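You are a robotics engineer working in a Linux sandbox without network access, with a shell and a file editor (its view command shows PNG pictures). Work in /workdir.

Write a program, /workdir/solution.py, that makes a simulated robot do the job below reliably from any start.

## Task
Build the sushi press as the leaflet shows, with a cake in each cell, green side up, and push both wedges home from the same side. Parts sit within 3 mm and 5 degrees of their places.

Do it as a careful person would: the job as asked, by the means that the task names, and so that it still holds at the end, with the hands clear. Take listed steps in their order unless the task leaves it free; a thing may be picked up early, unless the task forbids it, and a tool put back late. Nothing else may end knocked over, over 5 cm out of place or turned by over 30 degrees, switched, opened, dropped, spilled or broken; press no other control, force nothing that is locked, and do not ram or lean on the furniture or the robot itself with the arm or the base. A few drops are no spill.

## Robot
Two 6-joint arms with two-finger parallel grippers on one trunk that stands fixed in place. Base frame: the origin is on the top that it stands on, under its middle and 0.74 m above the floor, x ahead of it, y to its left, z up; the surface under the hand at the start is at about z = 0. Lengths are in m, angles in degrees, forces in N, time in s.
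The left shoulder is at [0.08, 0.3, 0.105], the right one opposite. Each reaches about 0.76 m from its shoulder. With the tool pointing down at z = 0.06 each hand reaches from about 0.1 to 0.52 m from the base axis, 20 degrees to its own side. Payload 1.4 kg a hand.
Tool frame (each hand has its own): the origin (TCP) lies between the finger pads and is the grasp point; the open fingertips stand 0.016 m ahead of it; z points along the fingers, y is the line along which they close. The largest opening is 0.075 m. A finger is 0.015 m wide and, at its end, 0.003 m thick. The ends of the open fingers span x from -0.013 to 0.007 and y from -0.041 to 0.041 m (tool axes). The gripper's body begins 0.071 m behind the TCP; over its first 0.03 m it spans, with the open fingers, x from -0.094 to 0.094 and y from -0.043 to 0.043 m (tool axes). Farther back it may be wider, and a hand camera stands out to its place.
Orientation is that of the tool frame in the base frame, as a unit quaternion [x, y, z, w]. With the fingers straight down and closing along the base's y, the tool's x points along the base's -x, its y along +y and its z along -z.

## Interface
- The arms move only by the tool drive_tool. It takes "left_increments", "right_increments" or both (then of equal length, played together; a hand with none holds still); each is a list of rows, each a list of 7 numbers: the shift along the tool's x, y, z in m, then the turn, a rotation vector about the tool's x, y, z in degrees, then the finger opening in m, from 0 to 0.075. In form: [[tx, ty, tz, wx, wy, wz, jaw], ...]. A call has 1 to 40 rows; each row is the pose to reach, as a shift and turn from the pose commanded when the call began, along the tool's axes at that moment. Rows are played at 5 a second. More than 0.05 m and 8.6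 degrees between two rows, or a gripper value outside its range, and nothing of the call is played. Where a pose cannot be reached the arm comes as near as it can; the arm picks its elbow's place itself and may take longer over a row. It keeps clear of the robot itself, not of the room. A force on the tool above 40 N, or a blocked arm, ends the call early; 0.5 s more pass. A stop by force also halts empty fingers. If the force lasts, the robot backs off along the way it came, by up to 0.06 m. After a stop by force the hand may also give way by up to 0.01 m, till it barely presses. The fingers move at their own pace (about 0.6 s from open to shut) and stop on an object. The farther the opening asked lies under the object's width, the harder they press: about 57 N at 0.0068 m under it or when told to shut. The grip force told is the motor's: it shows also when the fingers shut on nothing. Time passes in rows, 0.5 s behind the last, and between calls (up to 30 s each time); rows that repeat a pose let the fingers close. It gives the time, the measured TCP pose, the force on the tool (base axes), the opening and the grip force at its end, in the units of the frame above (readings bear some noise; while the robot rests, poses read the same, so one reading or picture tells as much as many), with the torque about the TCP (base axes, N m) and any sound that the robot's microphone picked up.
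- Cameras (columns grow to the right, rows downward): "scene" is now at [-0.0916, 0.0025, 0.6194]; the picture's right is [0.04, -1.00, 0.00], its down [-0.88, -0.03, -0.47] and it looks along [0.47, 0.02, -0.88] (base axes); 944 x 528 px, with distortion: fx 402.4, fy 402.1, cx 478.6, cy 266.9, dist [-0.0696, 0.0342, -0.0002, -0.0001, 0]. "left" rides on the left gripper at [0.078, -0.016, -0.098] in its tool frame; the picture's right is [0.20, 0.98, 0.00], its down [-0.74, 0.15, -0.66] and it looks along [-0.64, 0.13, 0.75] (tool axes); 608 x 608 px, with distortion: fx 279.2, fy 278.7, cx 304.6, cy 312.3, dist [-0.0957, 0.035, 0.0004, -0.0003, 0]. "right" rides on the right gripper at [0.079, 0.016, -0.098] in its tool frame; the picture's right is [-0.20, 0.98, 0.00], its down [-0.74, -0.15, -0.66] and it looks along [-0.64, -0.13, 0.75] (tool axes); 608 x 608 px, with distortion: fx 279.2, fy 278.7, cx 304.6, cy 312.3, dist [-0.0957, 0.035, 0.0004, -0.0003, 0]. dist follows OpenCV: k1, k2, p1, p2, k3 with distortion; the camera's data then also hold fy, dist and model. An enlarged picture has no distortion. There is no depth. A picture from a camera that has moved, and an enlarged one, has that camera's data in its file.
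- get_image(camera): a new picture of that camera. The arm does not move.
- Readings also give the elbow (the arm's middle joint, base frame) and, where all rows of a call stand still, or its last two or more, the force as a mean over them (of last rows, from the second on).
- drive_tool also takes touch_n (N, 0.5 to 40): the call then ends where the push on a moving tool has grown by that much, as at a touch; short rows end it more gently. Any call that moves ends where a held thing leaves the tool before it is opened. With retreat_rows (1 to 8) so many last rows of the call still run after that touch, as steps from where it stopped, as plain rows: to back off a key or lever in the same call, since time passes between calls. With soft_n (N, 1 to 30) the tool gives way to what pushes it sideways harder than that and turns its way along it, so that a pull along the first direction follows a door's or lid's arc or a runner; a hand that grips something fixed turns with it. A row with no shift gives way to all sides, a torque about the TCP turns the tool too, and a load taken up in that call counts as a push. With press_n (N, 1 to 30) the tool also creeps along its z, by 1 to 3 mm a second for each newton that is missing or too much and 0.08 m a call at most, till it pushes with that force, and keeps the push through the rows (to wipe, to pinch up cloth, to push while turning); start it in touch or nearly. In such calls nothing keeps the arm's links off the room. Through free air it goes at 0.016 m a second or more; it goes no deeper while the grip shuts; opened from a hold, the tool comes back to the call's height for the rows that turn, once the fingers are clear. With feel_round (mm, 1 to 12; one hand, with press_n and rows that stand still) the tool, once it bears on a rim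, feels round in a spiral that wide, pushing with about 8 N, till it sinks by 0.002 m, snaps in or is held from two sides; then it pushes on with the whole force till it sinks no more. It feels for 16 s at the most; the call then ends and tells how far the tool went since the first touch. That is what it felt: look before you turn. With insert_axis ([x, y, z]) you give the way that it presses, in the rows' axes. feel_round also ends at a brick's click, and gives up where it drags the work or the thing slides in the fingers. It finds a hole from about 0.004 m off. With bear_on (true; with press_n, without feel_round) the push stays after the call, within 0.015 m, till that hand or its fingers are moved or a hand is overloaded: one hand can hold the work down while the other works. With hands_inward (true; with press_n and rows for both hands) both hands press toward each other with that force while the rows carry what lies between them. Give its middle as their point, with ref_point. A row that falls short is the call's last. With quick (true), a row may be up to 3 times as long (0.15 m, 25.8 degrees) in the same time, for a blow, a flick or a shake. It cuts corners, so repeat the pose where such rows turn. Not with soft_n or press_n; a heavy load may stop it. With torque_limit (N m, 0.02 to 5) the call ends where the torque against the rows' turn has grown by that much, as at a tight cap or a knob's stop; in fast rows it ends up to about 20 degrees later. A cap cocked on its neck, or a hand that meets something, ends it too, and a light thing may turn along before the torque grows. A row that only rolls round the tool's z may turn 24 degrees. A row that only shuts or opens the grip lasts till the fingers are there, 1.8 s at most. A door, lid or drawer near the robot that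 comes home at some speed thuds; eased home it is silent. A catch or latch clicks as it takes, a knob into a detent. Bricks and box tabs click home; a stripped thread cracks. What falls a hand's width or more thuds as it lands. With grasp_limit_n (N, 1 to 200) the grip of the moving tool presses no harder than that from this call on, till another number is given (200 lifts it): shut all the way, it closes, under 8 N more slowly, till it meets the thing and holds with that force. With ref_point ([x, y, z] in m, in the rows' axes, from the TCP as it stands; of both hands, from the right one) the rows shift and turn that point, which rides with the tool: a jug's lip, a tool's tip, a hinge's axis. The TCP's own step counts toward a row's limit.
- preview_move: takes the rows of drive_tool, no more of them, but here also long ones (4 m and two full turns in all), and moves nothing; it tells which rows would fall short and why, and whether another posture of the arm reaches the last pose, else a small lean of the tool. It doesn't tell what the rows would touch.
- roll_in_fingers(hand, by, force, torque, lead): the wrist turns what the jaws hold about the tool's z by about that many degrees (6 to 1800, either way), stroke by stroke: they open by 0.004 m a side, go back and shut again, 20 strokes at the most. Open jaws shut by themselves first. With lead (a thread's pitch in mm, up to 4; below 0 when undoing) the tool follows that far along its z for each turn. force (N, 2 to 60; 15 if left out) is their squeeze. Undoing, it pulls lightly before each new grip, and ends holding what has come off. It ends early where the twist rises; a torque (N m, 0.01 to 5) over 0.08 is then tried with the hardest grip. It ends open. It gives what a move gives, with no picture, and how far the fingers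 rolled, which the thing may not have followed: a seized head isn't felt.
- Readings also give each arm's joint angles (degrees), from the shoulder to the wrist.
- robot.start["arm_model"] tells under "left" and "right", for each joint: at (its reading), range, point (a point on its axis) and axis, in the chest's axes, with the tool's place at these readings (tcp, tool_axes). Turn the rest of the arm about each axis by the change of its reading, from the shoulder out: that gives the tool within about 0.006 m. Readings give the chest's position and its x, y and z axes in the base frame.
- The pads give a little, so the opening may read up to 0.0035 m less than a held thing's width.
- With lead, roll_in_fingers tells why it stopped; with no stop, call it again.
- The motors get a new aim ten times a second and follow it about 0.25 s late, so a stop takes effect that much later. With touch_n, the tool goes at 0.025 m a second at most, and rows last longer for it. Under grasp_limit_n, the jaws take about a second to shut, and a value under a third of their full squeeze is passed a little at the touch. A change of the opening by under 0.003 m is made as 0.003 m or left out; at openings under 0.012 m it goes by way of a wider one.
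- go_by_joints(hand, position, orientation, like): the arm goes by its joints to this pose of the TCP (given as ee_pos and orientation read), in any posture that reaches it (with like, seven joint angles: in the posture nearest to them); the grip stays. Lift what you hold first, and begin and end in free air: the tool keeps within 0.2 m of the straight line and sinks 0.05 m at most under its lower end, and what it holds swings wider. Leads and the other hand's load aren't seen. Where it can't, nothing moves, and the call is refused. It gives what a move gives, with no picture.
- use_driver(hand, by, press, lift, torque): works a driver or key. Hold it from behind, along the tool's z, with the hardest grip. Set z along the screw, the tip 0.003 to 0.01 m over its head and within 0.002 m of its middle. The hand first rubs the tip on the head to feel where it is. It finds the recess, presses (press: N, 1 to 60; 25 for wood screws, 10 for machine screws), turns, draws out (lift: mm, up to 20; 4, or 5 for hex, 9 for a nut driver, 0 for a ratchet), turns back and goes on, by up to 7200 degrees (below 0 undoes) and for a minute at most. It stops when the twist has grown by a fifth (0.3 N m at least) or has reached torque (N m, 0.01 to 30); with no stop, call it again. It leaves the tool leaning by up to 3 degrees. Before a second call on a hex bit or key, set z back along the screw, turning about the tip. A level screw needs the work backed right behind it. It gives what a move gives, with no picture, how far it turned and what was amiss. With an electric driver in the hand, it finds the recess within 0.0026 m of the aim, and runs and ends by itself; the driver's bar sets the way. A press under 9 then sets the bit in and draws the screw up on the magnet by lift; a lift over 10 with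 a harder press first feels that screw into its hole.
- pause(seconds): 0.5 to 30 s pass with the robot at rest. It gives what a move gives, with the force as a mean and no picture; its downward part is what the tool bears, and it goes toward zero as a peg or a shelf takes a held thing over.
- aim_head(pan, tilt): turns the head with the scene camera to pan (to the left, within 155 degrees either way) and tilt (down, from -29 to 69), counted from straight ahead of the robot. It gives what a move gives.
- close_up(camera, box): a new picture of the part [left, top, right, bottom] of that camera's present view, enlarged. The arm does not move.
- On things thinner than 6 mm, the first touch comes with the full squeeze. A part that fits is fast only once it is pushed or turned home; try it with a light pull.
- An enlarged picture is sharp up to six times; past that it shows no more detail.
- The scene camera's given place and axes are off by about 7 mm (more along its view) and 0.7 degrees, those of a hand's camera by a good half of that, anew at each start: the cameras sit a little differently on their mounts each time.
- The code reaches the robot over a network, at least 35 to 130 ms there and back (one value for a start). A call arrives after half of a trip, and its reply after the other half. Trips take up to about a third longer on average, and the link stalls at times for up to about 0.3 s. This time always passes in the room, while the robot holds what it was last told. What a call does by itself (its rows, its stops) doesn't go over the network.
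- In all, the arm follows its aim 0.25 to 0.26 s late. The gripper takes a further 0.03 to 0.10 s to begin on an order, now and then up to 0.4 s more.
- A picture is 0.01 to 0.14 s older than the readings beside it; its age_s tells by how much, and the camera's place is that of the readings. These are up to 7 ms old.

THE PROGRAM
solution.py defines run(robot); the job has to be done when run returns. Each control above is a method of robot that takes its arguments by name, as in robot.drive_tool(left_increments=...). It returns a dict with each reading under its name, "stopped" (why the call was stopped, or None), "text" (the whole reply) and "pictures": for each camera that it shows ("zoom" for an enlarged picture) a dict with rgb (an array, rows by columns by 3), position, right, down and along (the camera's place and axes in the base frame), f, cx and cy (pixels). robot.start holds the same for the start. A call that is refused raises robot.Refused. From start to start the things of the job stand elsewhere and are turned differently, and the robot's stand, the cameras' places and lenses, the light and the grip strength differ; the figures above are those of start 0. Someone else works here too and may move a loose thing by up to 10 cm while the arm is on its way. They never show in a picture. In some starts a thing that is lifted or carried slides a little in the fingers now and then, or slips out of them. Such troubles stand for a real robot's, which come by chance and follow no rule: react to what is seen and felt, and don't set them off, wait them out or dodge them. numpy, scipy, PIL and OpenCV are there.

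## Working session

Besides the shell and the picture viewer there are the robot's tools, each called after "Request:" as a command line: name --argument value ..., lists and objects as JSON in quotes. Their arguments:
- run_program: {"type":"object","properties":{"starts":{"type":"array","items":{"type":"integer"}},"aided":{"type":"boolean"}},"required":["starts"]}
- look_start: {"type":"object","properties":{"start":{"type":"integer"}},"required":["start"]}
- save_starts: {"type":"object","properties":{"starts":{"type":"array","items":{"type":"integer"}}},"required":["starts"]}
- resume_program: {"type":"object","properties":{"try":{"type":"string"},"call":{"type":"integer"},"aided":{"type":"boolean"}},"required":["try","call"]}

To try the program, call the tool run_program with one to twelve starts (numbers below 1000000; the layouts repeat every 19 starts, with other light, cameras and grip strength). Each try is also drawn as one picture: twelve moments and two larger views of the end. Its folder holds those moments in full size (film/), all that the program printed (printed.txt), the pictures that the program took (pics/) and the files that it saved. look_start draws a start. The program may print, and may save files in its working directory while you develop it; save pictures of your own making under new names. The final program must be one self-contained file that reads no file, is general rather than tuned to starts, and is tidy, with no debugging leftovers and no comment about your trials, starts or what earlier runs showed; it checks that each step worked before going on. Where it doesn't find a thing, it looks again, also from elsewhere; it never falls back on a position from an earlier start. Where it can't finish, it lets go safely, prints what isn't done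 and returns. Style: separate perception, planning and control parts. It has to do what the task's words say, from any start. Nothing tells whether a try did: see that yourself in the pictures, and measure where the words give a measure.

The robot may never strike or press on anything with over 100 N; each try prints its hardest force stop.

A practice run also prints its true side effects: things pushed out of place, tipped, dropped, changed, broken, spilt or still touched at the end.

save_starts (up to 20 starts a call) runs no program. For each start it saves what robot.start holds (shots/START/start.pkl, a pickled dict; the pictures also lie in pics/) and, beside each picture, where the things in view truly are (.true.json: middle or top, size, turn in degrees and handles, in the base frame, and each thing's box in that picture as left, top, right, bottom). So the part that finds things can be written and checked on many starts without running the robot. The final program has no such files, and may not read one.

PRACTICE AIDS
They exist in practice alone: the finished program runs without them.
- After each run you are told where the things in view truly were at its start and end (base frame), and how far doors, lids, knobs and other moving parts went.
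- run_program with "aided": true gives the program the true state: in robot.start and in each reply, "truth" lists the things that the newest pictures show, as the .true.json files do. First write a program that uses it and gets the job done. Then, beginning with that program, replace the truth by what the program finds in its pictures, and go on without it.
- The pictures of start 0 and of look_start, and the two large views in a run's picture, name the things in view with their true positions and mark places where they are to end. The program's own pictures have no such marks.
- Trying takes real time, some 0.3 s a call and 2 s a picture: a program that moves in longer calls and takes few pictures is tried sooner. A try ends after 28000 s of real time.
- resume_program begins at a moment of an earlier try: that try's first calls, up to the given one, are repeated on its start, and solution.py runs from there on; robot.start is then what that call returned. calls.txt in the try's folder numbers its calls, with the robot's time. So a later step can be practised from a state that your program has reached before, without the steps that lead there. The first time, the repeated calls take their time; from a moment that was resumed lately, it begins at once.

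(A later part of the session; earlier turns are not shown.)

```bash
cd /workdir && cat src/60_arms.py src/62_eyes.py
```

```text
# ======================================================================================
# Control: the arms
# ======================================================================================
ROW_SHIFT, ROW_TURN, LEG_ROWS = 40 * MM, 8 * DEG, 18


class Trouble(Exception):
    """A step did not work."""


class Rig:
    """The robot and its latest readings."""

    def __init__(self, robot):
        self.robot, self.readings = robot, dict(robot.start)

    def call(self, control, **arguments):
        try:
            reply = getattr(self.robot, control)(**arguments)
        except self.robot.Refused as refusal:
            raise Trouble(f'{control} was refused: {refusal}') from None
        self.readings.update(reply)
        return reply


def least_width(kind, width):
    """The least opening that the fingers read while they hold a part that wide."""
    return width - (13 * MM if kind == 'cake' else max(3.5 * MM, 0.12 * width))


def legs(side, path):
    """Cuts a path of joint angles at its corners into legs of tool poses, each of which sets off and ends gently."""
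    qs = [path[0]]
    for a, b in zip(path, path[1:]):
        count = math.ceil(travel(a, b) / (10 * MM) - 1e-6)
        qs += [a + (b - a) * (i + 1) / count for i in range(count)]
    poses, steps = [tool_pose(side, q) for q in qs], np.diff(qs, axis=0)
    rows = np.cumsum([0] + [max(*np.divide(distance(A, B), (ROW_SHIFT, ROW_TURN)), np.abs(step).max() / ROW_TURN)
                            for A, B, step in zip(poses, poses[1:], steps)])
    corners = [i + 1 for i, (u, v) in enumerate(zip(steps, steps[1:])) if unit(u) @ unit(v) < math.cos(25 * DEG)]
    ends = rows[[0] + corners + [-1]]
    for begin, end in zip(ends, ends[1:]):
        cuts = np.linspace(begin, end, math.ceil((end - begin) / LEG_ROWS) + 1)
        for first, last in zip(cuts, cuts[1:]):
            shares = np.linspace(0, 1, math.ceil(1.5 * (last - first)) + 3)[1:]
            stations = first + (last - first) * shares ** 2 * (3 - 2 * shares)
            yield [tool_pose(side, q) for q in np.transpose([np.interp(stations, rows, joint) for joint in np.transpose(qs)])]


class Arm:
    """One arm: where it reads that it is, where it truly is, what it holds, and its moves."""

    def __init__(self, rig, side):
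        self.rig, self.side, self.jaw = rig, side, WIDEST
        self.calibration = Calibration(side, inverse(self._told_tool()) @ told_pose(rig.robot.start['pictures'][side]))
        self.camera, self.calibrated = Node(np.eye(4)), False
        self.held, self.held_width, self.held_at = None, 0.0, None
        self.update(self._told_tool())
        self.command, self.free_moves = self.reading, 0

    def _told_tool(self):
        readings = self.rig.readings
        return pose(readings[f'{self.side}_ee_pos'], Rotation.from_quat(readings[f'{self.side}_orientation']).as_matrix())

    def update(self, reading):
        self.reading, self.q = reading, joint_angles(self.side, reading)
        self.camera.T = self.calibration.tool(self.q) @ self.calibration.mount()

    def tool(self):
        return self.camera.T @ inverse(self.calibration.mount())

    def width(self):
        return self.rig.readings[f'{self.side}_gripper_width']

    def grip(self):
        return Grip(self.held.kind, inverse(self.held.T) @ self.tool(), self.held_width)

    def nodes(self):
        return arm_nodes(self.calibration, self.q, self.width())

    def mover(self, space):
        load = self.held and (inverse(self.tool()) @ self.held.T, PART_CLOUDS[self.held.kind])
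        return Mover(self.calibration, space, max(self.jaw, self.width()), load)

    def drive(self, poses, **options):
        """Plays tool poses as the arm would read them; gives the reason if it was stopped.

        Rows count from the pose last commanded, which is never told: the readings scatter round it, so it is averaged.
        """
        twists = [to_twist(inverse(self.command) @ T) for T in poses]
        rows = [[*map(float, v[:3]), *map(float, v[3:] / DEG), float(self.jaw)] for v in twists]
        stopped = self.rig.call('drive_tool', **{f'{self.side}_increments': rows}, **options)['stopped']
        self.update(self._told_tool())
        if stopped or distance(poses[-1], self.reading)[0] > 6 * MM:
            self.command, self.free_moves = self.reading, 0
        elif np.abs(twists).max() > 1e-4:
            self.free_moves += 1
            self.command = blend(poses[-1], self.reading, max(0.12, 1 / (self.free_moves + 1)))
        if self.has_lost_hold():
            raise Trouble(f'the {self.held.kind} has slipped from the fingers')
        return stopped

    def follow(self, path):
        for leg in legs(self.side, path):
            stopped = self.drive(leg)
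            if stopped:
                raise Trouble(f'the {self.side} arm was stopped: {stopped}')

    def slide(self, T, **options):
        """Moves the tool straight to a true pose; gives the reason if it was stopped."""
        q = self.calibration.joints(T)
        if joint_margin(q) < -1.5 * DEG:
            raise Trouble(f'a pose is beyond the reach of the {self.side} arm')
        goal = tool_pose(self.side, q)
        length, angle = distance(self.command, goal)
        return self.drive(line(self.command, goal, max(8 * MM, length / 38), max(3 * DEG, angle / 38)) + [goal], **options)

    def feel_to(self, T, force):
        """Slides toward a pose till it is there or something is in the way; gives the distance left."""
        left = distance(self.tool(), T)[0]
        for _ in range(8):
            stopped, before = self.slide(T, touch_n=force), left
            left = distance(self.tool(), T)[0]
            if not stopped or before - left < 1 * MM or left < 1 * MM:
                break
        return left

    def set_jaw(self, jaw, **options):
        self.jaw = jaw
        for _ in range(5):
            before = self.width()
            self.drive([self.command], **options)
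            if abs(self.width() - jaw) < 1 * MM or abs(self.width() - before) < 0.4 * MM:
                break

    def take_hold(self, body, grip):
        """Notes that a body sits in the fingers. Their pads have centred it and turned it square to them."""
        pads, planned = inverse(body.T) @ self.tool() @ PAD, grip.square @ PAD
        closing = planned[:3, 1]
        squared = frame(pads[:3, 3] + closing * (closing @ (planned - pads)[:3, 3]),
                        pads[:3, 2] - closing * (closing @ pads[:3, 2]), closing)
        body.T = self.tool() @ PAD @ inverse(squared)
        body.ride_on(self.camera)
        self.held, self.held_width, self.held_at = body, grip.width, body.local

    def has_lost_hold(self):
        return self.held is not None and self.width() < least_width(self.held.kind, self.held_width)

    def let_go(self, jaw):
        body, self.held = self.held, None
        if body:
            body.ride_on(None)
        self.set_jaw(jaw)


# ======================================================================================
# Perception: taking pictures and keeping the world up to date
# ======================================================================================
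SURE, GOOD, FAIR, POOR = 0.7, 0.52, 0.45, 0.35


def box_round(lens, camera, points, margin):
    """The box of a camera's plain picture that holds the points and a margin (m) round them."""
    points = (np.asarray(points)[:, None] + margin * np.vstack([np.eye(3), -np.eye(3)])).reshape(-1, 3)
    local = apply(inverse(camera), points)
    flat = np.clip(local[:, :2] / np.maximum(local[:, 2:], 0.02), -1.4, 1.4)
    square = np.minimum((flat ** 2).sum(1, keepdims=True), 2.0)
    pixels = flat * (1 + lens['dist'][0] * square + lens['dist'][1] * square ** 2) * lens['f'] + (lens['cx'], lens['cy'])
    size = np.array(lens['rgb'].shape[1::-1])
    span = size * np.clip((np.ptp(np.clip(pixels, 0, size), axis=0) / size).max(), 0.22, 1)
    middle = (np.clip(pixels, 0, size).min(0) + np.clip(pixels, 0, size).max(0)) / 2
    corner = np.clip(middle - span / 2, 0, size - span)
    return [int(v) for v in np.r_[corner, corner + span]]


def carried_over(covariance, source, target):
    """The covariance of one frame's pose as felt in another frame."""
    A = adjoint(inverse(target) @ source)
    return A @ covariance @ A.T


class Eyes:
    """Takes pictures and fits the world and the arms' calibrations to them."""

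    def __init__(self, rig, arms, world):
        self.rig, self.arms, self.world = rig, arms, world
        self.lenses, self.whites = rig.robot.start['pictures'], {}
        self.scene = self.scene_prior = None

    def _picture(self, name, camera=None, points=None, margin=0.0):
        lens = self.lenses[name]
        box = [0, 0, *lens['rgb'].shape[1::-1]] if points is None else box_round(lens, camera.T, points, margin)
        return self.rig.call('close_up', camera=name, box=box)['pictures']['zoom']

    def _classified(self, name, view, whole):
        """Whole pictures tell the colour of the table in this camera, by which materials are told apart."""
        whites = self.whites.setdefault(name, [])
        white = view.table_colour() if whole and len(whites) < 3 else None
        if white is not None:
            whites.append(white)
        view.classify(np.median(whites, axis=0) if whites else np.full(3, np.median(view.coarse)))
        return view

    def aim_head(self, pan):
        self.rig.call('aim_head', pan=float(pan), tilt=58.0)
        self.scene = None

    def scene_view(self, points=None, margin=0.0):
        picture = self._picture('scene', self.scene, points, margin)
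        if self.scene is None:
            self.scene = Node(told_pose(picture))
            self.scene_prior = Prior(self.scene, spread((5, 5, 8), 0.6))
        screens = [node for arm in self.arms.values() for node in arm.nodes()]
        return self._classified('scene', View(picture, self.scene, screens, 4 * MM), points is None)

    def hand_view(self, arm, points=None, margin=0.0):
        picture = self._picture(arm.side, arm.camera, points, margin)
        arm.update(told_pose(picture) @ inverse(arm.calibration.told_mount))
        screens = arm.nodes()
        for node in screens[len(LINKS):]:
            node.ride_on(arm.camera)
        view = View(picture, arm.camera, screens[:2] + screens[len(LINKS):-1], (1.2 if arm.calibrated else 4) * MM)
        return self._classified(arm.side, view, points is None)

    def _learn(self, arm, covariance):
        arm.calibration.learn(arm.q, arm.camera.T, covariance)

    def _expect(self, arm):
        mean, covariance = arm.calibration.expected_camera(arm.q)
        return Prior(arm.camera, covariance, mean)

    # ---------------------------------------------------------------- the scene camera
    def find_base(self):
        """Finds the base in the whole scene picture."""
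        view = self.scene_view()
        zone = self.world.zone() if self.world.home is not None else ((0.1, 0.6), (-0.45, 0.45))
        seated = self.world.press()[1:] if self.world.of_kind('base') else []
        found = search({'base': 1}, [view], [], zone, 0.25 if seated else 0.4)
        if not found:
            return None
        T = max((found[0].T @ flip for flip in symmetries('base')), key=lambda T: T[0, 1])
        if self.world.home is None:
            self.world.bodies.append(found[0])
            self.world.home = T[:3, 3] * (1, 1, 0)
        self.world.base.T = T
        return view

    def check_press(self, views=None):
        """Follows small shifts of the press in the scene camera; False if it is not where it was."""
        base = self.world.base
        views = views or [self.scene_view(base.corners(), 10 * MM)]
        before, pairs = base.T, [(view, body) for view in views for body in self.world.press()]
        share, number, _ = locate(pairs, self.world.bodies, Prior(base, base.level_spread((2, 2, 0.01), (0.01, 0.01, 1))), 2)
        if share < POOR or number < 150 or np.abs(apply(before, base.shape.corners) - base.corners()).max() < 1.5 * MM:
            base.T = before
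        return share >= POOR or number < 150

    def survey(self, wide=None):
        """Looks the whole table over with the scene camera: forgets what has moved and searches for what is missing."""
        world, first = self.world, wide is not None
        (near, far), (right, left) = world.zone() * (1, 0.97) + ((0.06, 0), (0.04, 0))
        x, y = (near + far) / 2 - 0.04, world.home[1]
        views = [self.scene_view([(a, b, 0) for a in xs for b in ys], 10 * MM)
                 for xs in ((near, x), (x, far)) for ys in ((right + 0.08, y), (y, left - 0.08))]
        views.append(wide or self.scene_view())
        if first:
            self._level_scene(views)
        elif not self.check_press(views) and not (self.find_base() and self.check_press(views)):
            raise Trouble('the press is not to be seen')
        for body in world.loose() + ([] if first else world.of_kind(*BOARDS)):
            traces = trace_all([(view, body) for view in views], world.bodies, 5)
            share, number = agreement(traces, 2.5)
            if share < 0.45 or number < 25:
                world.bodies.remove(body)
        for kinds in SEARCH_ROUNDS[1:]:
            world.bodies += search(world.missing(kinds), views, world.bodies, world.zone(), 0.4 if kinds == BOARDS else 0.47)
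            if first and kinds == BOARDS:
                self._level_scene(views)
                self._find_leaflet(views)
        if first:
            self._level_scene(views)
        return views[-1]

    def _level_scene(self, views):
        """Corrects the scene camera's pose so that the things found lie flat on the table."""
        world, things = self.world, [body for body in self.world.bodies if body.kind != 'leaflet']
        for reach in (6, 4):
            priors = [(world.ground() if body.kind in RESTS else Ground([])).resting_prior(body, 20, 5) for body in things]
            refine([(view, body) for view in views for body in things], world.bodies, priors + [self.scene_prior], reach)
        for body in world.of_kind('base', *BOARDS):
            body.T = Ground([]).resting_prior(body, 1, 1).mean

    def _find_leaflet(self, views):
        """The leaflet stands behind the press; where it isn't made out, the arms keep further off."""
        leaflet = Body('leaflet', pose(self.world.home + (0.164, 0, 0)))
        prior = Prior(leaflet, spread((18, 18, 1), (0.3, 1, 4)))
        if locate([(view, leaflet) for view in views], self.world.bodies + [leaflet], prior, 5)[0] < GOOD:
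            leaflet.T = moved(prior.mean, -0.02 * X)
        self.world.bodies.append(leaflet)

    # ---------------------------------------------------------------- the hands' cameras
    def fit_press(self, arm, views, without=None):
        """Finds where the hand's camera is against the press; False if the press doesn't show as it should."""
        pairs = [(view, body) for view in views for body in self.world.press() if body is not without]
        before, prior = arm.camera.T, self._expect(arm)
        wider = Prior(arm.camera, prior.covariance + carried_over(spread((1.5, 1.5, 0.5), 0.3), self.world.base.T, before), prior.mean)
        share, number, _ = locate(pairs, self.world.bodies, wider, 3 if arm.calibrated else 8)
        if share < (POOR if arm.calibrated else FAIR) or number < 100:
            arm.camera.T = before
            return False
        self._learn(arm, refine(pairs, self.world.bodies, [prior], 4)[1][arm.camera])
        return True

    def fit_held(self, arm, view):
        """Finds how the held part sits in the fingers: as it was taken, or slid between the pads. False if it doesn't show."""
        body, taken = arm.held, arm.camera.T @ arm.held_at
        pads, fits = inverse(taken) @ arm.tool() @ PAD, []
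        for shifts, turns in (((0.7, 1.2, 0.7), (1, 1, 1)), ((6, 1.5, 6), (1.5, 10, 1.5))):
            body.T = taken
            share, number, _ = locate([(view, body)], self.world.bodies, Prior(body, spread(shifts, turns, pads)), 4)
            fits.append((share * number / (number + 5) - 0.08 * len(fits), len(fits), body.T))
            if fits[-1][0] > SURE - 0.05:
                break
        share, slid, T = max(fits, key=lambda fit: fit[0])
        body.T = T if share > POOR else taken
        if slid and share > FAIR:
            arm.held_at = body.local
        return share > POOR

    def learn_from_grip(self, arm, grip):
        """The part's faces lie against the pads, which shows where the camera is on the hand."""
        mount = inverse(arm.held.T @ grip.square) @ arm.camera.T
        arm.calibration.learn_mount(mount, spread((50, 0.5, 50), (1, 30, 1), inverse(mount) @ PAD))
        arm.calibration.pin(arm.q, arm.camera.T)

    def fit_loose(self, arm, body):
        """Finds a loose part near where it should be, from close by; False if it isn't there."""
        world, view = self.world, self.hand_view(arm, body.corners(), 22 * MM)
        camera_prior, prior = self._expect(arm), world.ground().resting_prior(body, 2, 2)
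        play = carried_over(camera_prior.covariance, arm.camera.T, body.T) + spread(1.5, min(4.0, 0.1 / body.shape.radius))
        share, number, _ = locate([(view, body)], world.bodies, Prior(body, prior.covariance + play), 5)
        if share < SURE - 0.1 * (body.kind != 'wedge'):
            rival = self._search_near(body, [view], 40 * MM)
            if rival and rival.agreement > share + 0.03:
                body.T = rival.T
                return True
        if share < GOOD or number < 40:
            return False
        before = arm.camera.T, body.T
        covariances = refine([(view, body)], world.bodies, [camera_prior, prior], 4)[1]
        if camera_prior.cost() + prior.cost() < 25:
            self._learn(arm, covariances[arm.camera])
        else:
            arm.camera.T, body.T = before
        return True

    def _search_near(self, body, views, reach):
        others = [b for b in self.world.bodies if b is not body]
        found = search({body.kind: 1}, views, others, body.middle()[:2, None] + (-reach, reach))
        return found[0] if found else None

    def find_again(self, arm, body):
        """Searches the hand's whole picture for a part that has gone from its place; forgets it if it isn't there."""
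        found = self._search_near(body, [self.hand_view(arm)], 0.14)
        if found:
            body.T = found.T
        else:
            self.world.bodies.remove(body)

    def fit_seated(self, arm, slot, fall):
        """Finds a part that was let go that far out of its slot; False if it doesn't show near there."""
        body, base = slot.body, self.world.base
        view = self.hand_view(arm, body.corners(), 30 * MM)
        self.fit_press(arm, [view], without=body)
        home, fits = body.T, []
        for out in dict.fromkeys((0.0, fall / 2, fall)):
            body.T = moved(home, out * base.T[:3, :3] @ slot.way)
            prior = Prior(body, body.level_spread(2 + out / (4 * MM), min(4.0, 0.15 / body.shape.radius)))
            fits.append((locate([(view, body)], self.world.bodies, prior, 3)[0] - 0.02 * len(fits), body.T))
        share, body.T = max(fits, key=lambda fit: fit[0])
        return share > FAIR

    def search_missing(self, arm):
        """Searches the hand's whole picture for whatever is missing; gives the view."""
        view = self.hand_view(arm)
        for kinds in SEARCH_ROUNDS[2:]:
            self.world.bodies += search(self.world.missing(kinds), [view], self.world.bodies, self.world.zone())
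        return view
```

```bash
cd /workdir && cat src/40_kinematics.py src/50_space.py src/52_grips.py
```

```text
# ======================================================================================
# Planning: arm kinematics
# ======================================================================================
SIDES = ('left', 'right')
ARM_FOOT = {'left': np.array([0.06, 0.3, 0.105]), 'right': np.array([0.06, -0.3, 0.105])}
SHOULDER, UPPER_ARM, FOREARM, WRIST = 0.02, 0.264, (0.245, 0.06), 0.074
TOOL_IN_WRIST = pose((0.1663, 0, -0.044), np.array([[0, 0, 1.0], [0, 1, 0], [-1, 0, 0]]))
JOINT_AXES = (Z, Y, Y, Y, Z, X)
JOINT_OFFSETS = np.array([[0, 0, 0], [SHOULDER, 0, 0], [0, 0, UPPER_ARM], [FOREARM[0], 0, FOREARM[1]],
                          [WRIST, 0, 0], [0, 0, 0]])
JOINT_LOW = np.array([-146, -88, -70, -88, -88, -118]) * DEG
JOINT_HIGH = np.array([146, 118, 85, 88, 88, 118]) * DEG


def link_poses(side, q):
    """Poses of the six links and, last, of the tool."""
    T, poses = pose(ARM_FOOT[side]), []
    for offset, axis, angle in zip(JOINT_OFFSETS, JOINT_AXES, q):
        T = T @ pose(offset, rotation(axis * angle))
        poses.append(T)
    return poses + [T @ TOOL_IN_WRIST]


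def tool_pose(side, q):
    return link_poses(side, q)[-1]


def joint_angles(side, T):
    """The elbow-up joint angles of tool poses, whatever their limits; NaN where a pose is too far."""
    W = T @ inverse(TOOL_IN_WRIST)
    px, py, pz = np.moveaxis(W[..., :3, 3] - ARM_FOOT[side], -1, 0)
    yaw = np.arctan2(py, px)
    c, s = np.cos(yaw)[..., None], np.sin(yaw)[..., None]
    ahead, aside = c * W[..., 0, :3] + s * W[..., 1, :3], c * W[..., 1, :3] - s * W[..., 0, :3]
    swing = np.arcsin(np.clip(aside[..., 0], -1, 1))
    pitch = np.arctan2(-W[..., 2, 0], ahead[..., 0])
    roll = np.arctan2(-aside[..., 2], aside[..., 1])
    r = np.hypot(px, py) - SHOULDER - WRIST * np.cos(pitch)
    h = pz + WRIST * np.sin(pitch)
    fore, reach = math.hypot(*FOREARM), np.hypot(r, h)
    cosine = (UPPER_ARM ** 2 + reach ** 2 - fore ** 2) / (2 * UPPER_ARM * np.maximum(reach, 1e-6))
    lean = np.arctan2(r, h) - np.arccos(np.where(np.abs(cosine) < 1, cosine, np.nan))
    dip = np.arctan2(UPPER_ARM * np.cos(lean) - h, r - UPPER_ARM * np.sin(lean)) + math.atan2(FOREARM[1], FOREARM[0])
    return np.stack([yaw, lean, dip - lean, pitch - dip, swing, roll], -1)


def joint_margin(q):
    return np.nan_to_num(np.minimum(q - JOINT_LOW, JOINT_HIGH - q).min(-1), nan=-1.0)


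class Calibration:
    """Where an arm truly is for given joint readings, learnt from what its camera sees (a Kalman filter).

    The state holds the joints' zero errors, the foot's pose error, the camera's mounting error and the joints' sag.
    """
    DEVIATIONS = np.r_[[1.6 * DEG] * 6, [7 * MM] * 3, [0.8 * DEG] * 3, [3 * MM] * 3, [0.35 * DEG] * 3, [0.12 * DEG] * 3]
    MASSES = ((1, (0, 0, 0.13), 1.0), (2, (0.125, 0, 0.05), 0.9), (3, (0.06, 0, 0.02), 0.75), (5, (0.09, 0, -0.015), 0.75))
    MOUNT = slice(12, 18)

    def __init__(self, side, mount):
        self.side, self.told_mount = side, mount
        self.state, self.covariance = np.zeros(21), np.diag(self.DEVIATIONS ** 2)
        self.rest, self.rest_at = np.zeros(6), np.zeros(6)

    def _foot(self, state):
        return pose(ARM_FOOT[self.side]) @ from_twist(state[6:12]) @ pose(-ARM_FOOT[self.side])

    def _loads(self, q):
        links = link_poses(self.side, q)
        outward = links[0][:3, 0]
        return np.array([sum(9.81 * mass * (apply(links[k], centre) - links[j][:3, 3]) @ outward
                             for k, centre, mass in self.MASSES if k >= j) for j in (1, 2, 3)]) - (5, 5, 0)

    def _model(self, q, state, loads):
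        return self._foot(state) @ tool_pose(self.side, q + state[:6] + np.r_[0, state[18:] * loads, 0, 0])

    def mount(self):
        return self.told_mount @ from_twist(self.state[self.MOUNT])

    def tool(self, q):
        """The true tool pose. What the model left unexplained at the last picture counts near that posture."""
        near = math.exp(-(np.linalg.norm(q - self.rest_at) / (25 * DEG)) ** 2)
        return self._model(q, self.state, self._loads(q)) @ from_twist(near * self.rest)

    def links(self, q):
        foot = self._foot(self.state)
        return [foot @ T for T in link_poses(self.side, q + self.state[:6])]

    def rough_joints(self, T):
        return joint_angles(self.side, inverse(self._foot(self.state)) @ T) - self.state[:6]

    def joints(self, T):
        q = goal = self.rough_joints(T)
        for _ in range(2):
            if np.isfinite(q).all():
                q = q + np.nan_to_num(goal - self.rough_joints(self.tool(q)))
        return q

    def _camera(self, q):
        """The camera's pose by the model, its derivative by the state, and its covariance."""
        loads = self._loads(q)

        def at(state):
            return self._model(q, state, loads) @ self.told_mount @ from_twist(state[self.MOUNT])
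        C = at(self.state)
        H = np.column_stack([to_twist(inverse(C) @ at(self.state + 1e-5 * e)) / 1e-5 for e in np.eye(21)])
        return C, H, H @ self.covariance @ H.T + spread(0.8, 0.2)

    def expected_camera(self, q):
        C, _, S = self._camera(q)
        return C, S

    def learn(self, q, camera, covariance):
        """Takes in the camera's pose and covariance as fitted with the expected camera for a prior."""
        C, H, S = self._camera(q)
        gain = self.covariance @ H.T @ np.linalg.inv(S)
        self.state = self.state + gain @ to_twist(inverse(C) @ camera)
        self.covariance = self.covariance - gain @ (S - covariance) @ gain.T + np.diag((0.02 * self.DEVIATIONS) ** 2)
        self.pin(q, camera)

    def pin(self, q, camera):
        self.rest_at = q
        self.rest = to_twist(inverse(self._model(q, self.state, self._loads(q))) @ camera @ inverse(self.mount()))

    def learn_mount(self, mount, covariance):
        H = np.eye(21)[self.MOUNT]
        gain = self.covariance @ H.T @ np.linalg.inv(H @ self.covariance @ H.T + covariance)
        self.state = self.state + gain @ to_twist(inverse(self.mount()) @ mount)
        self.covariance = self.covariance - gain @ H @ self.covariance


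# ======================================================================================
# Planning: clearance and paths
# ======================================================================================
SIGHT = 30 * MM
CARRY_HEIGHT = 60 * MM


class Cloud:
    """Points that ride on a moving frame, the room that they need, and a ball round them."""

    def __init__(self, points, room=0.0):
        self.points, self.room = np.asarray(points, np.float32), room
        self.centre = (self.points.min(0) + self.points.max(0)) / 2
        self.radius = float(np.linalg.norm(self.points - self.centre, axis=1).max())


FINGER_CLOUDS = {sign: [Cloud(skin(shape.solids[:1], 4 * MM)), Cloud(skin(shape.solids[1:], 8 * MM), 1.5 * MM)]
                 for sign, shape in FINGERS.items()}
PALM_CLOUD, CAMERA_CLOUD = Cloud(skin(PALM.solids, 12 * MM), 3 * MM), Cloud(skin(CAMERA_BODY.solids, 8 * MM), 4 * MM)
LINK_CLOUDS = {k: Cloud(skin(shape.solids, 25 * MM), 6 * MM) for k, shape in LINKS.items() if k >= 2}


class Space:
    """Obstacles as convex solids. Gaps are measured to their faces' planes, so they err on the safe side."""

    def __init__(self, nodes):
        most = max(node.shape.planes.shape[1] for node in nodes)
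        stack = []
        for node in nodes:
            planes = node.shape.planes @ inverse(node.T)
            stack.append(np.concatenate([planes] + [planes[:, :1]] * (most - planes.shape[1]), 1))
        self.planes = np.concatenate(stack).transpose(1, 0, 2).astype(np.float32)

    def gap(self, clouds):
        """The least gap to clouds given as (pose, cloud), up to SIGHT."""
        centres = np.array([T[:3, :3] @ cloud.centre + T[:3, 3] for T, cloud in clouds], np.float32)
        rough = (self.planes[..., :3] @ centres.T + self.planes[..., 3:]).max(0)
        least = SIGHT
        for (T, cloud), gaps in zip(clouds, rough.T):
            near = np.nonzero(gaps < cloud.radius + cloud.room + least)[0]
            if len(near):
                planes = self.planes[:, near] @ T.astype(np.float32)
                least = min(least, float((planes[..., :3] @ cloud.points.T + planes[..., 3:]).max(0).min()) - cloud.room)
        return least


def hand_frames(T, jaw, mount):
    """Poses of the two fingers, the palm and the camera."""
    return T @ shift(y=jaw / 2), T @ shift(y=-jaw / 2), T, T @ mount


def hand_nodes(T, jaw, mount):
    return [Node(*pair) for pair in zip(hand_frames(T, jaw, mount), (FINGERS[1], FINGERS[-1], PALM, CAMERA_BODY))]


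def hand_clouds(T, jaw, mount):
    plus, minus, palm, camera = hand_frames(T, jaw, mount)
    return ([(plus, c) for c in FINGER_CLOUDS[1]] + [(minus, c) for c in FINGER_CLOUDS[-1]]
            + [(palm, PALM_CLOUD), (camera, CAMERA_CLOUD)])


def lowest(clouds):
    return min(float((cloud.points @ T[2, :3]).min() + T[2, 3]) for T, cloud in clouds)


OWN_LINKS = {k: Space([Node(np.eye(4), LINKS[k])]) for k in (0, 1)}
OWN_LINKS[2] = Space([Node(np.eye(4), Shape([block((-40, 190), both(45), (0, 95))]))])


class Mover:
    """One arm, with its jaws at some opening and perhaps a load, among obstacles."""

    def __init__(self, calibration, space, jaw, load=None):
        self.calibration, self.space, self.jaw, self.load = calibration, space, jaw, load
        self.mount = calibration.mount()

    def clouds(self, T):
        carried = [(T @ self.load[0], self.load[1])] if self.load else []
        return hand_clouds(T, self.jaw, self.mount) + carried

    def measure(self, q):
        """The least gap to the obstacles, to the arm itself, and the height of the hand's lowest point."""
        links = self.calibration.links(q)
        clouds = self.clouds(links[-1])
        gap = self.space.gap(clouds + [(links[k], cloud) for k, cloud in LINK_CLOUDS.items()])
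        own = SIGHT
        for k, space in OWN_LINKS.items():
            back = inverse(links[k])
            own = min(own, space.gap([(back @ T, cloud) for T, cloud in clouds]))
        return gap, own, lowest(clouds)

    def gap(self, q):
        if joint_margin(q) < 0.5 * DEG:
            return -1.0
        gap, own, _ = self.measure(q)
        return min(gap, own + 1 * MM)

    def is_free(self, q, margin):
        if joint_margin(q) < 1.5 * DEG:
            return False
        gap, own, height = self.measure(q)
        return gap >= margin and own >= 4 * MM and height >= CARRY_HEIGHT

    def straight(self, A, B, step=8 * MM):
        """Joint angles along the tool's straight way; None where that leaves the arm's range."""
        qs = self.calibration.rough_joints(np.array([A] + line(A, B, step, 3 * DEG)))
        if joint_margin(qs).min() < 0.5 * DEG or np.abs(np.diff(qs, axis=0)).max() > 15 * DEG:
            return None
        return qs

    def way_out(self, q, margin):
        """A short straight way from a tight spot into free air, as joint angles; None if there is none."""
        if self.is_free(q, margin):
            return [q]
        T = self.calibration.links(q)[-1]
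        home = unit((ARM_FOOT[self.calibration.side] - T[:3, 3]) * (1, 1, 0))
        tight = min(self.gap(q) - 0.7 * MM, 4 * MM)
        options = [(up + 0.8 * abs(back) + 0.9 * abs(front) + 0.0012 * lean, up, back, front, lean)
                   for up in (0, 0.015, 0.03, 0.05, 0.075, 0.1) for back in (0, 0.03, 0.07, 0.12, -0.04)
                   for front in (0, 0.04, 0.09) for lean in (0, 12, 25)]
        for _, up, back, front, lean in sorted(options)[1:]:
            end = pose(T[:3, 3] + up * Z + back * home - front * X, rotation(np.cross(Z, home) * lean * DEG) @ T[:3, :3])
            if self.is_free(self.calibration.rough_joints(end), margin):
                qs = self.straight(T, end)
                if qs is not None and all(self.gap(step) >= tight for step in qs[1:]):
                    return [q] + list(qs[1:])
        return None

    def sweeps_free(self, a, b, margin):
        count = math.ceil(travel(a, b) / (1.6 * margin))
        order = sorted(range(1, count), key=lambda i: -(i & -i))
        return all(self.is_free(a + (b - a) * i / count, margin) for i in order)

    def connect(self, a, b, margin, tries=400):
        """A path between two free postures: straight in the joints, else by two random trees; shortened."""
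        if self.sweeps_free(a, b, margin):
            return [a, b]
        rng = np.random.default_rng(1)
        trees = [[(a, None)], [(b, None)]]
        for attempt in range(tries):
            grown, other = trees[attempt % 2], trees[1 - attempt % 2]
            width = min(1.0, 0.3 + attempt / 60) * np.array([25, 30, 30, 35, 30, 40]) * DEG
            goal = np.clip(a + (b - a) * rng.random() + rng.normal(size=6) * width - np.array([0, 12, 0, 10, 0, 0]) * DEG,
                           JOINT_LOW + 3 * DEG, JOINT_HIGH - 3 * DEG)
            near = min(grown, key=lambda node: travel(node[0], goal))
            goal = near[0] + (goal - near[0]) * min(1.0, 0.25 / travel(near[0], goal))
            if not (self.is_free(goal, margin) and self.sweeps_free(near[0], goal, margin)):
                continue
            grown.append((goal, near))
            for mate in sorted(other, key=lambda node: travel(node[0], goal))[:2]:
                if self.sweeps_free(goal, mate[0], margin):
                    path = branch(grown[-1])[::-1] + branch(mate)
                    return self.shorten(path if attempt % 2 == 0 else path[::-1], margin, rng)
        return None

    def shorten(self, path, margin, rng):
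        for _ in range(25):
            i, j = sorted(rng.choice(len(path) - 1, 2, replace=False))
            a, b = (path[k] + (path[k + 1] - path[k]) * rng.random() for k in (i, j))
            if self.sweeps_free(a, b, margin):
                path = path[:i + 1] + [a, b] + path[j + 1:]
        return path

    def path(self, a, b, margins):
        """Joint angles from one posture to another, out of and into tight spots; None if no way is found."""
        for margin in margins:
            leave, enter = self.way_out(a, margin), self.way_out(b, margin)
            middle = leave and enter and self.connect(leave[-1], enter[-1], margin)
            if middle:
                return leave[:-1] + middle + enter[-2::-1]
        return None

    def viewpoints(self, target, reaches, hiders, count):
        """Free postures in which the hand's camera sees a point, above the fingers in its picture."""
        rng = np.random.default_rng(2)
        angles = rng.uniform((-180, 125, -180), (180, 178, 180), (3000, 3))
        cameras = np.tile(np.eye(4), (len(angles), 1, 1))
        cameras[:, :3, :3] = Rotation.from_euler('ZYZ', angles, degrees=True).as_matrix()
        cameras[:, :3, 3] = target - cameras[:, :3, 2] * rng.uniform(*reaches, (len(angles), 1))
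        qs = self.calibration.rough_joints(cameras @ turn(X, -20 * DEG) @ inverse(self.mount))
        fit = joint_margin(qs) > 6 * DEG
        return list(itertools.islice((q for q, T in zip(qs[fit], cameras[fit])
                                      if in_sight(T[:3, 3], target[None], hiders, 0.0)[0] and self.is_free(q, 26 * MM)), count))


def travel(a, b):
    """About how far the hand's farthest point goes between two postures."""
    return float(np.linalg.norm((b - a) * (0.5, 0.45, 0.4, 0.27, 0.2, 0.16))) + 1e-9


def branch(node):
    return [node[0]] + (branch(node[1]) if node[1] else [])


# ======================================================================================
# Planning: ways to hold each kind of part
# ======================================================================================
WIDEST = 75 * MM
PAD = pose((1.5 * MM, 0, 8 * MM))
OFF_PAD = inverse(PAD)
PAD_SPACING = 2.0
PAD_POINTS = MM * np.array([(x, 0, z) for z in np.arange(-9, 16, PAD_SPACING)
                            for x in np.arange(6, -18 + 0.875 * max(z, 0), -PAD_SPACING)])


def cross_wall_pinches(thickness):
    return [(1, thickness, 0, [(x, 0, 30) for x in (0, -8, 8, -16, 16, -46, 46)] + [(x, 0, 7) for x in (0, -14, 14)]),
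            (2, 38, 0.5, [(x, 0, 19) for x in (0, -17, 17, -44, 44)]),
            (0, 54.8, 2, [(0, 0, 6)])]


# Pairs of opposite faces: their axis, their distance, a price for using them, and points midway between them (mm).
PINCHES = {'long wall': [(1, 10, 0, [(x, 0, z) for x in (0, -56, 56) for z in (36, 8)]),
                         (2, 44, 1, [(x, 0, 22) for x in (0, -56, 56)]),
                         (0, 48.8, 1, [(x, 0, 38) for x in (0, -56, 56)]),
                         (0, 11.4, 1, [(x, 0, 38) for x in (-97.3, 97.3)])],
           'end wall': cross_wall_pinches(10),
           'divider': cross_wall_pinches(6),
           'cake': [(1, 50, 0, [(x, 0, z) for x in (0, -13, 13) for z in (23, 8)]),
                    (0, 45, 0, [(0, y, z) for y in (0, -15, 15) for z in (23, 8)]),
                    (2, 29.8, 1, [(0, 0, 14.9), (0, -15, 14.9), (0, 15, 14.9), (-18, 0, 14.9), (18, 0, 14.9)])],
           'lid': [(1, 15.8, 0, [(x, 0, 35) for x in (0, -25, 25, -50, 50)]),
                   (1, 29.6, 0.5, [(x, 0, 25) for x in (0, -40, 40, -72, 72)]),
                   (1, 54.4, 1, [(x, 0, 9) for x in (0, -56, 56)]),
                   (2, 38, 1, [(x, 0, 19) for x in (0, -50, 50)]),
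                   (0, 48.8, 1, [(0, y, 8) for y in (-20, 20)])],
           'bar': [(1, 30, 0, [(x, 0, 8) for x in (0, -20, 20, -40, 40, -65, 65, -90, 90)]),
                   (2, 14, 1, [(x, y, 7) for x in (0, -50, 50) for y in (-8, 8)])],
           'wedge': [(0, 13.8, 0, [(0, y, z) for y in (-19, -24) for z in (11, 15)]),
                     (2, 19.9, 0, [(0, -19, 9.95)]),
                     (0, 8, 1, [(0, 4, 7), (0, 18, 6)]),
                     (1, 60, 1, [(0, 0, 5)])]}


class Grip:
    """The tool's pose in a part's frame, and the part's width between the pads."""

    def __init__(self, kind, T, width):
        self.kind, self.T, self.width, self.gaps = kind, T, width, {}

    def own_gap(self, jaw, mount):
        """The gap between the opened hand and the part itself."""
        if jaw not in self.gaps:
            self.gaps[jaw] = PART_SPACES[self.kind].gap(hand_clouds(self.T, jaw, mount))
        return self.gaps[jaw]


class Pinch(Grip):
    """A planned grip on a pair of faces, with a price for how poorly it holds.

    The hand may come askew (lean and twist, about its x and z); the part then turns as the pads close, into `square`.
    """

    def __init__(self, kind, faces, square, askew=(0.0, 0.0)):
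        axis, width, price = faces[:3]
        super().__init__(kind, square @ PAD @ turn(X, askew[0]) @ turn(Z, askew[1]) @ OFF_PAD if any(askew) else square, width * MM)
        self.faces, self.square, self.askew = faces, square, np.array(askew)
        self.attitude = tuple(np.round(square[:3, 1:3].ravel(), 2))
        shape, points = SHAPES[kind], apply(self.T, PAD_POINTS)
        closing = self.T[:3, 1] / self.T[axis, 1]
        points = points + np.outer(square[axis, 3] - points[:, axis], closing)
        inset = (width / 2 - 1.2) * MM * closing
        held = points[(shape.material_at(points + inset) >= 0) & (shape.material_at(points - inset) >= 0)]
        area, self.cost = len(held) * PAD_SPACING ** 2, math.inf
        if area >= 24 and np.abs(askew).max() < 38 * DEG:
            lever = np.linalg.norm(held.mean(0) - shape.face_points.mean(0))
            self.cost = (price + max(110 / area, 0.5) + (lever / (45 * MM)) ** 2
                         + (askew[0] / (20 * DEG)) ** 2 + (askew[1] * shape.radius / (15 * MM)) ** 2)

    def varied(self, rng, scale):
        x, z, spin, lean, twist = rng.normal(size=5) * scale * (5 * MM, 2 * MM, 7 * DEG, 10 * DEG, 12 * DEG)
        return Pinch(self.kind, self.faces, self.square @ PAD @ shift(x, 0, z) @ turn(Y, spin) @ OFF_PAD, self.askew + (lean, twist))


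@functools.cache
def grips_of(kind):
    """The square grips of a kind of part in which the pads cover enough of it, and their poses as one array."""
    grips = []
    for faces in PINCHES[kind]:
        y, u, v = np.roll(np.eye(3), -faces[0], 0)
        for anchor, angle, depth in itertools.product(faces[3], np.arange(0, 360, 15) * DEG, (-8, -5, -2, 1, 4)):
            z = math.cos(angle) * u + math.sin(angle) * v
            grips += [Pinch(kind, faces, frame((np.array(anchor) + depth * z) * MM, z, closing) @ OFF_PAD) for closing in (y, -y)]
    grips = [grip for grip in grips if grip.cost < math.inf]
    return grips, np.array([grip.T for grip in grips])


PART_SPACES = {kind: Space([Node(np.eye(4), SHAPES[kind])]) for kind in PINCHES}
PART_CLOUDS = {kind: Cloud(skin(SHAPES[kind].solids, 6 * MM)) for kind in PINCHES}
```

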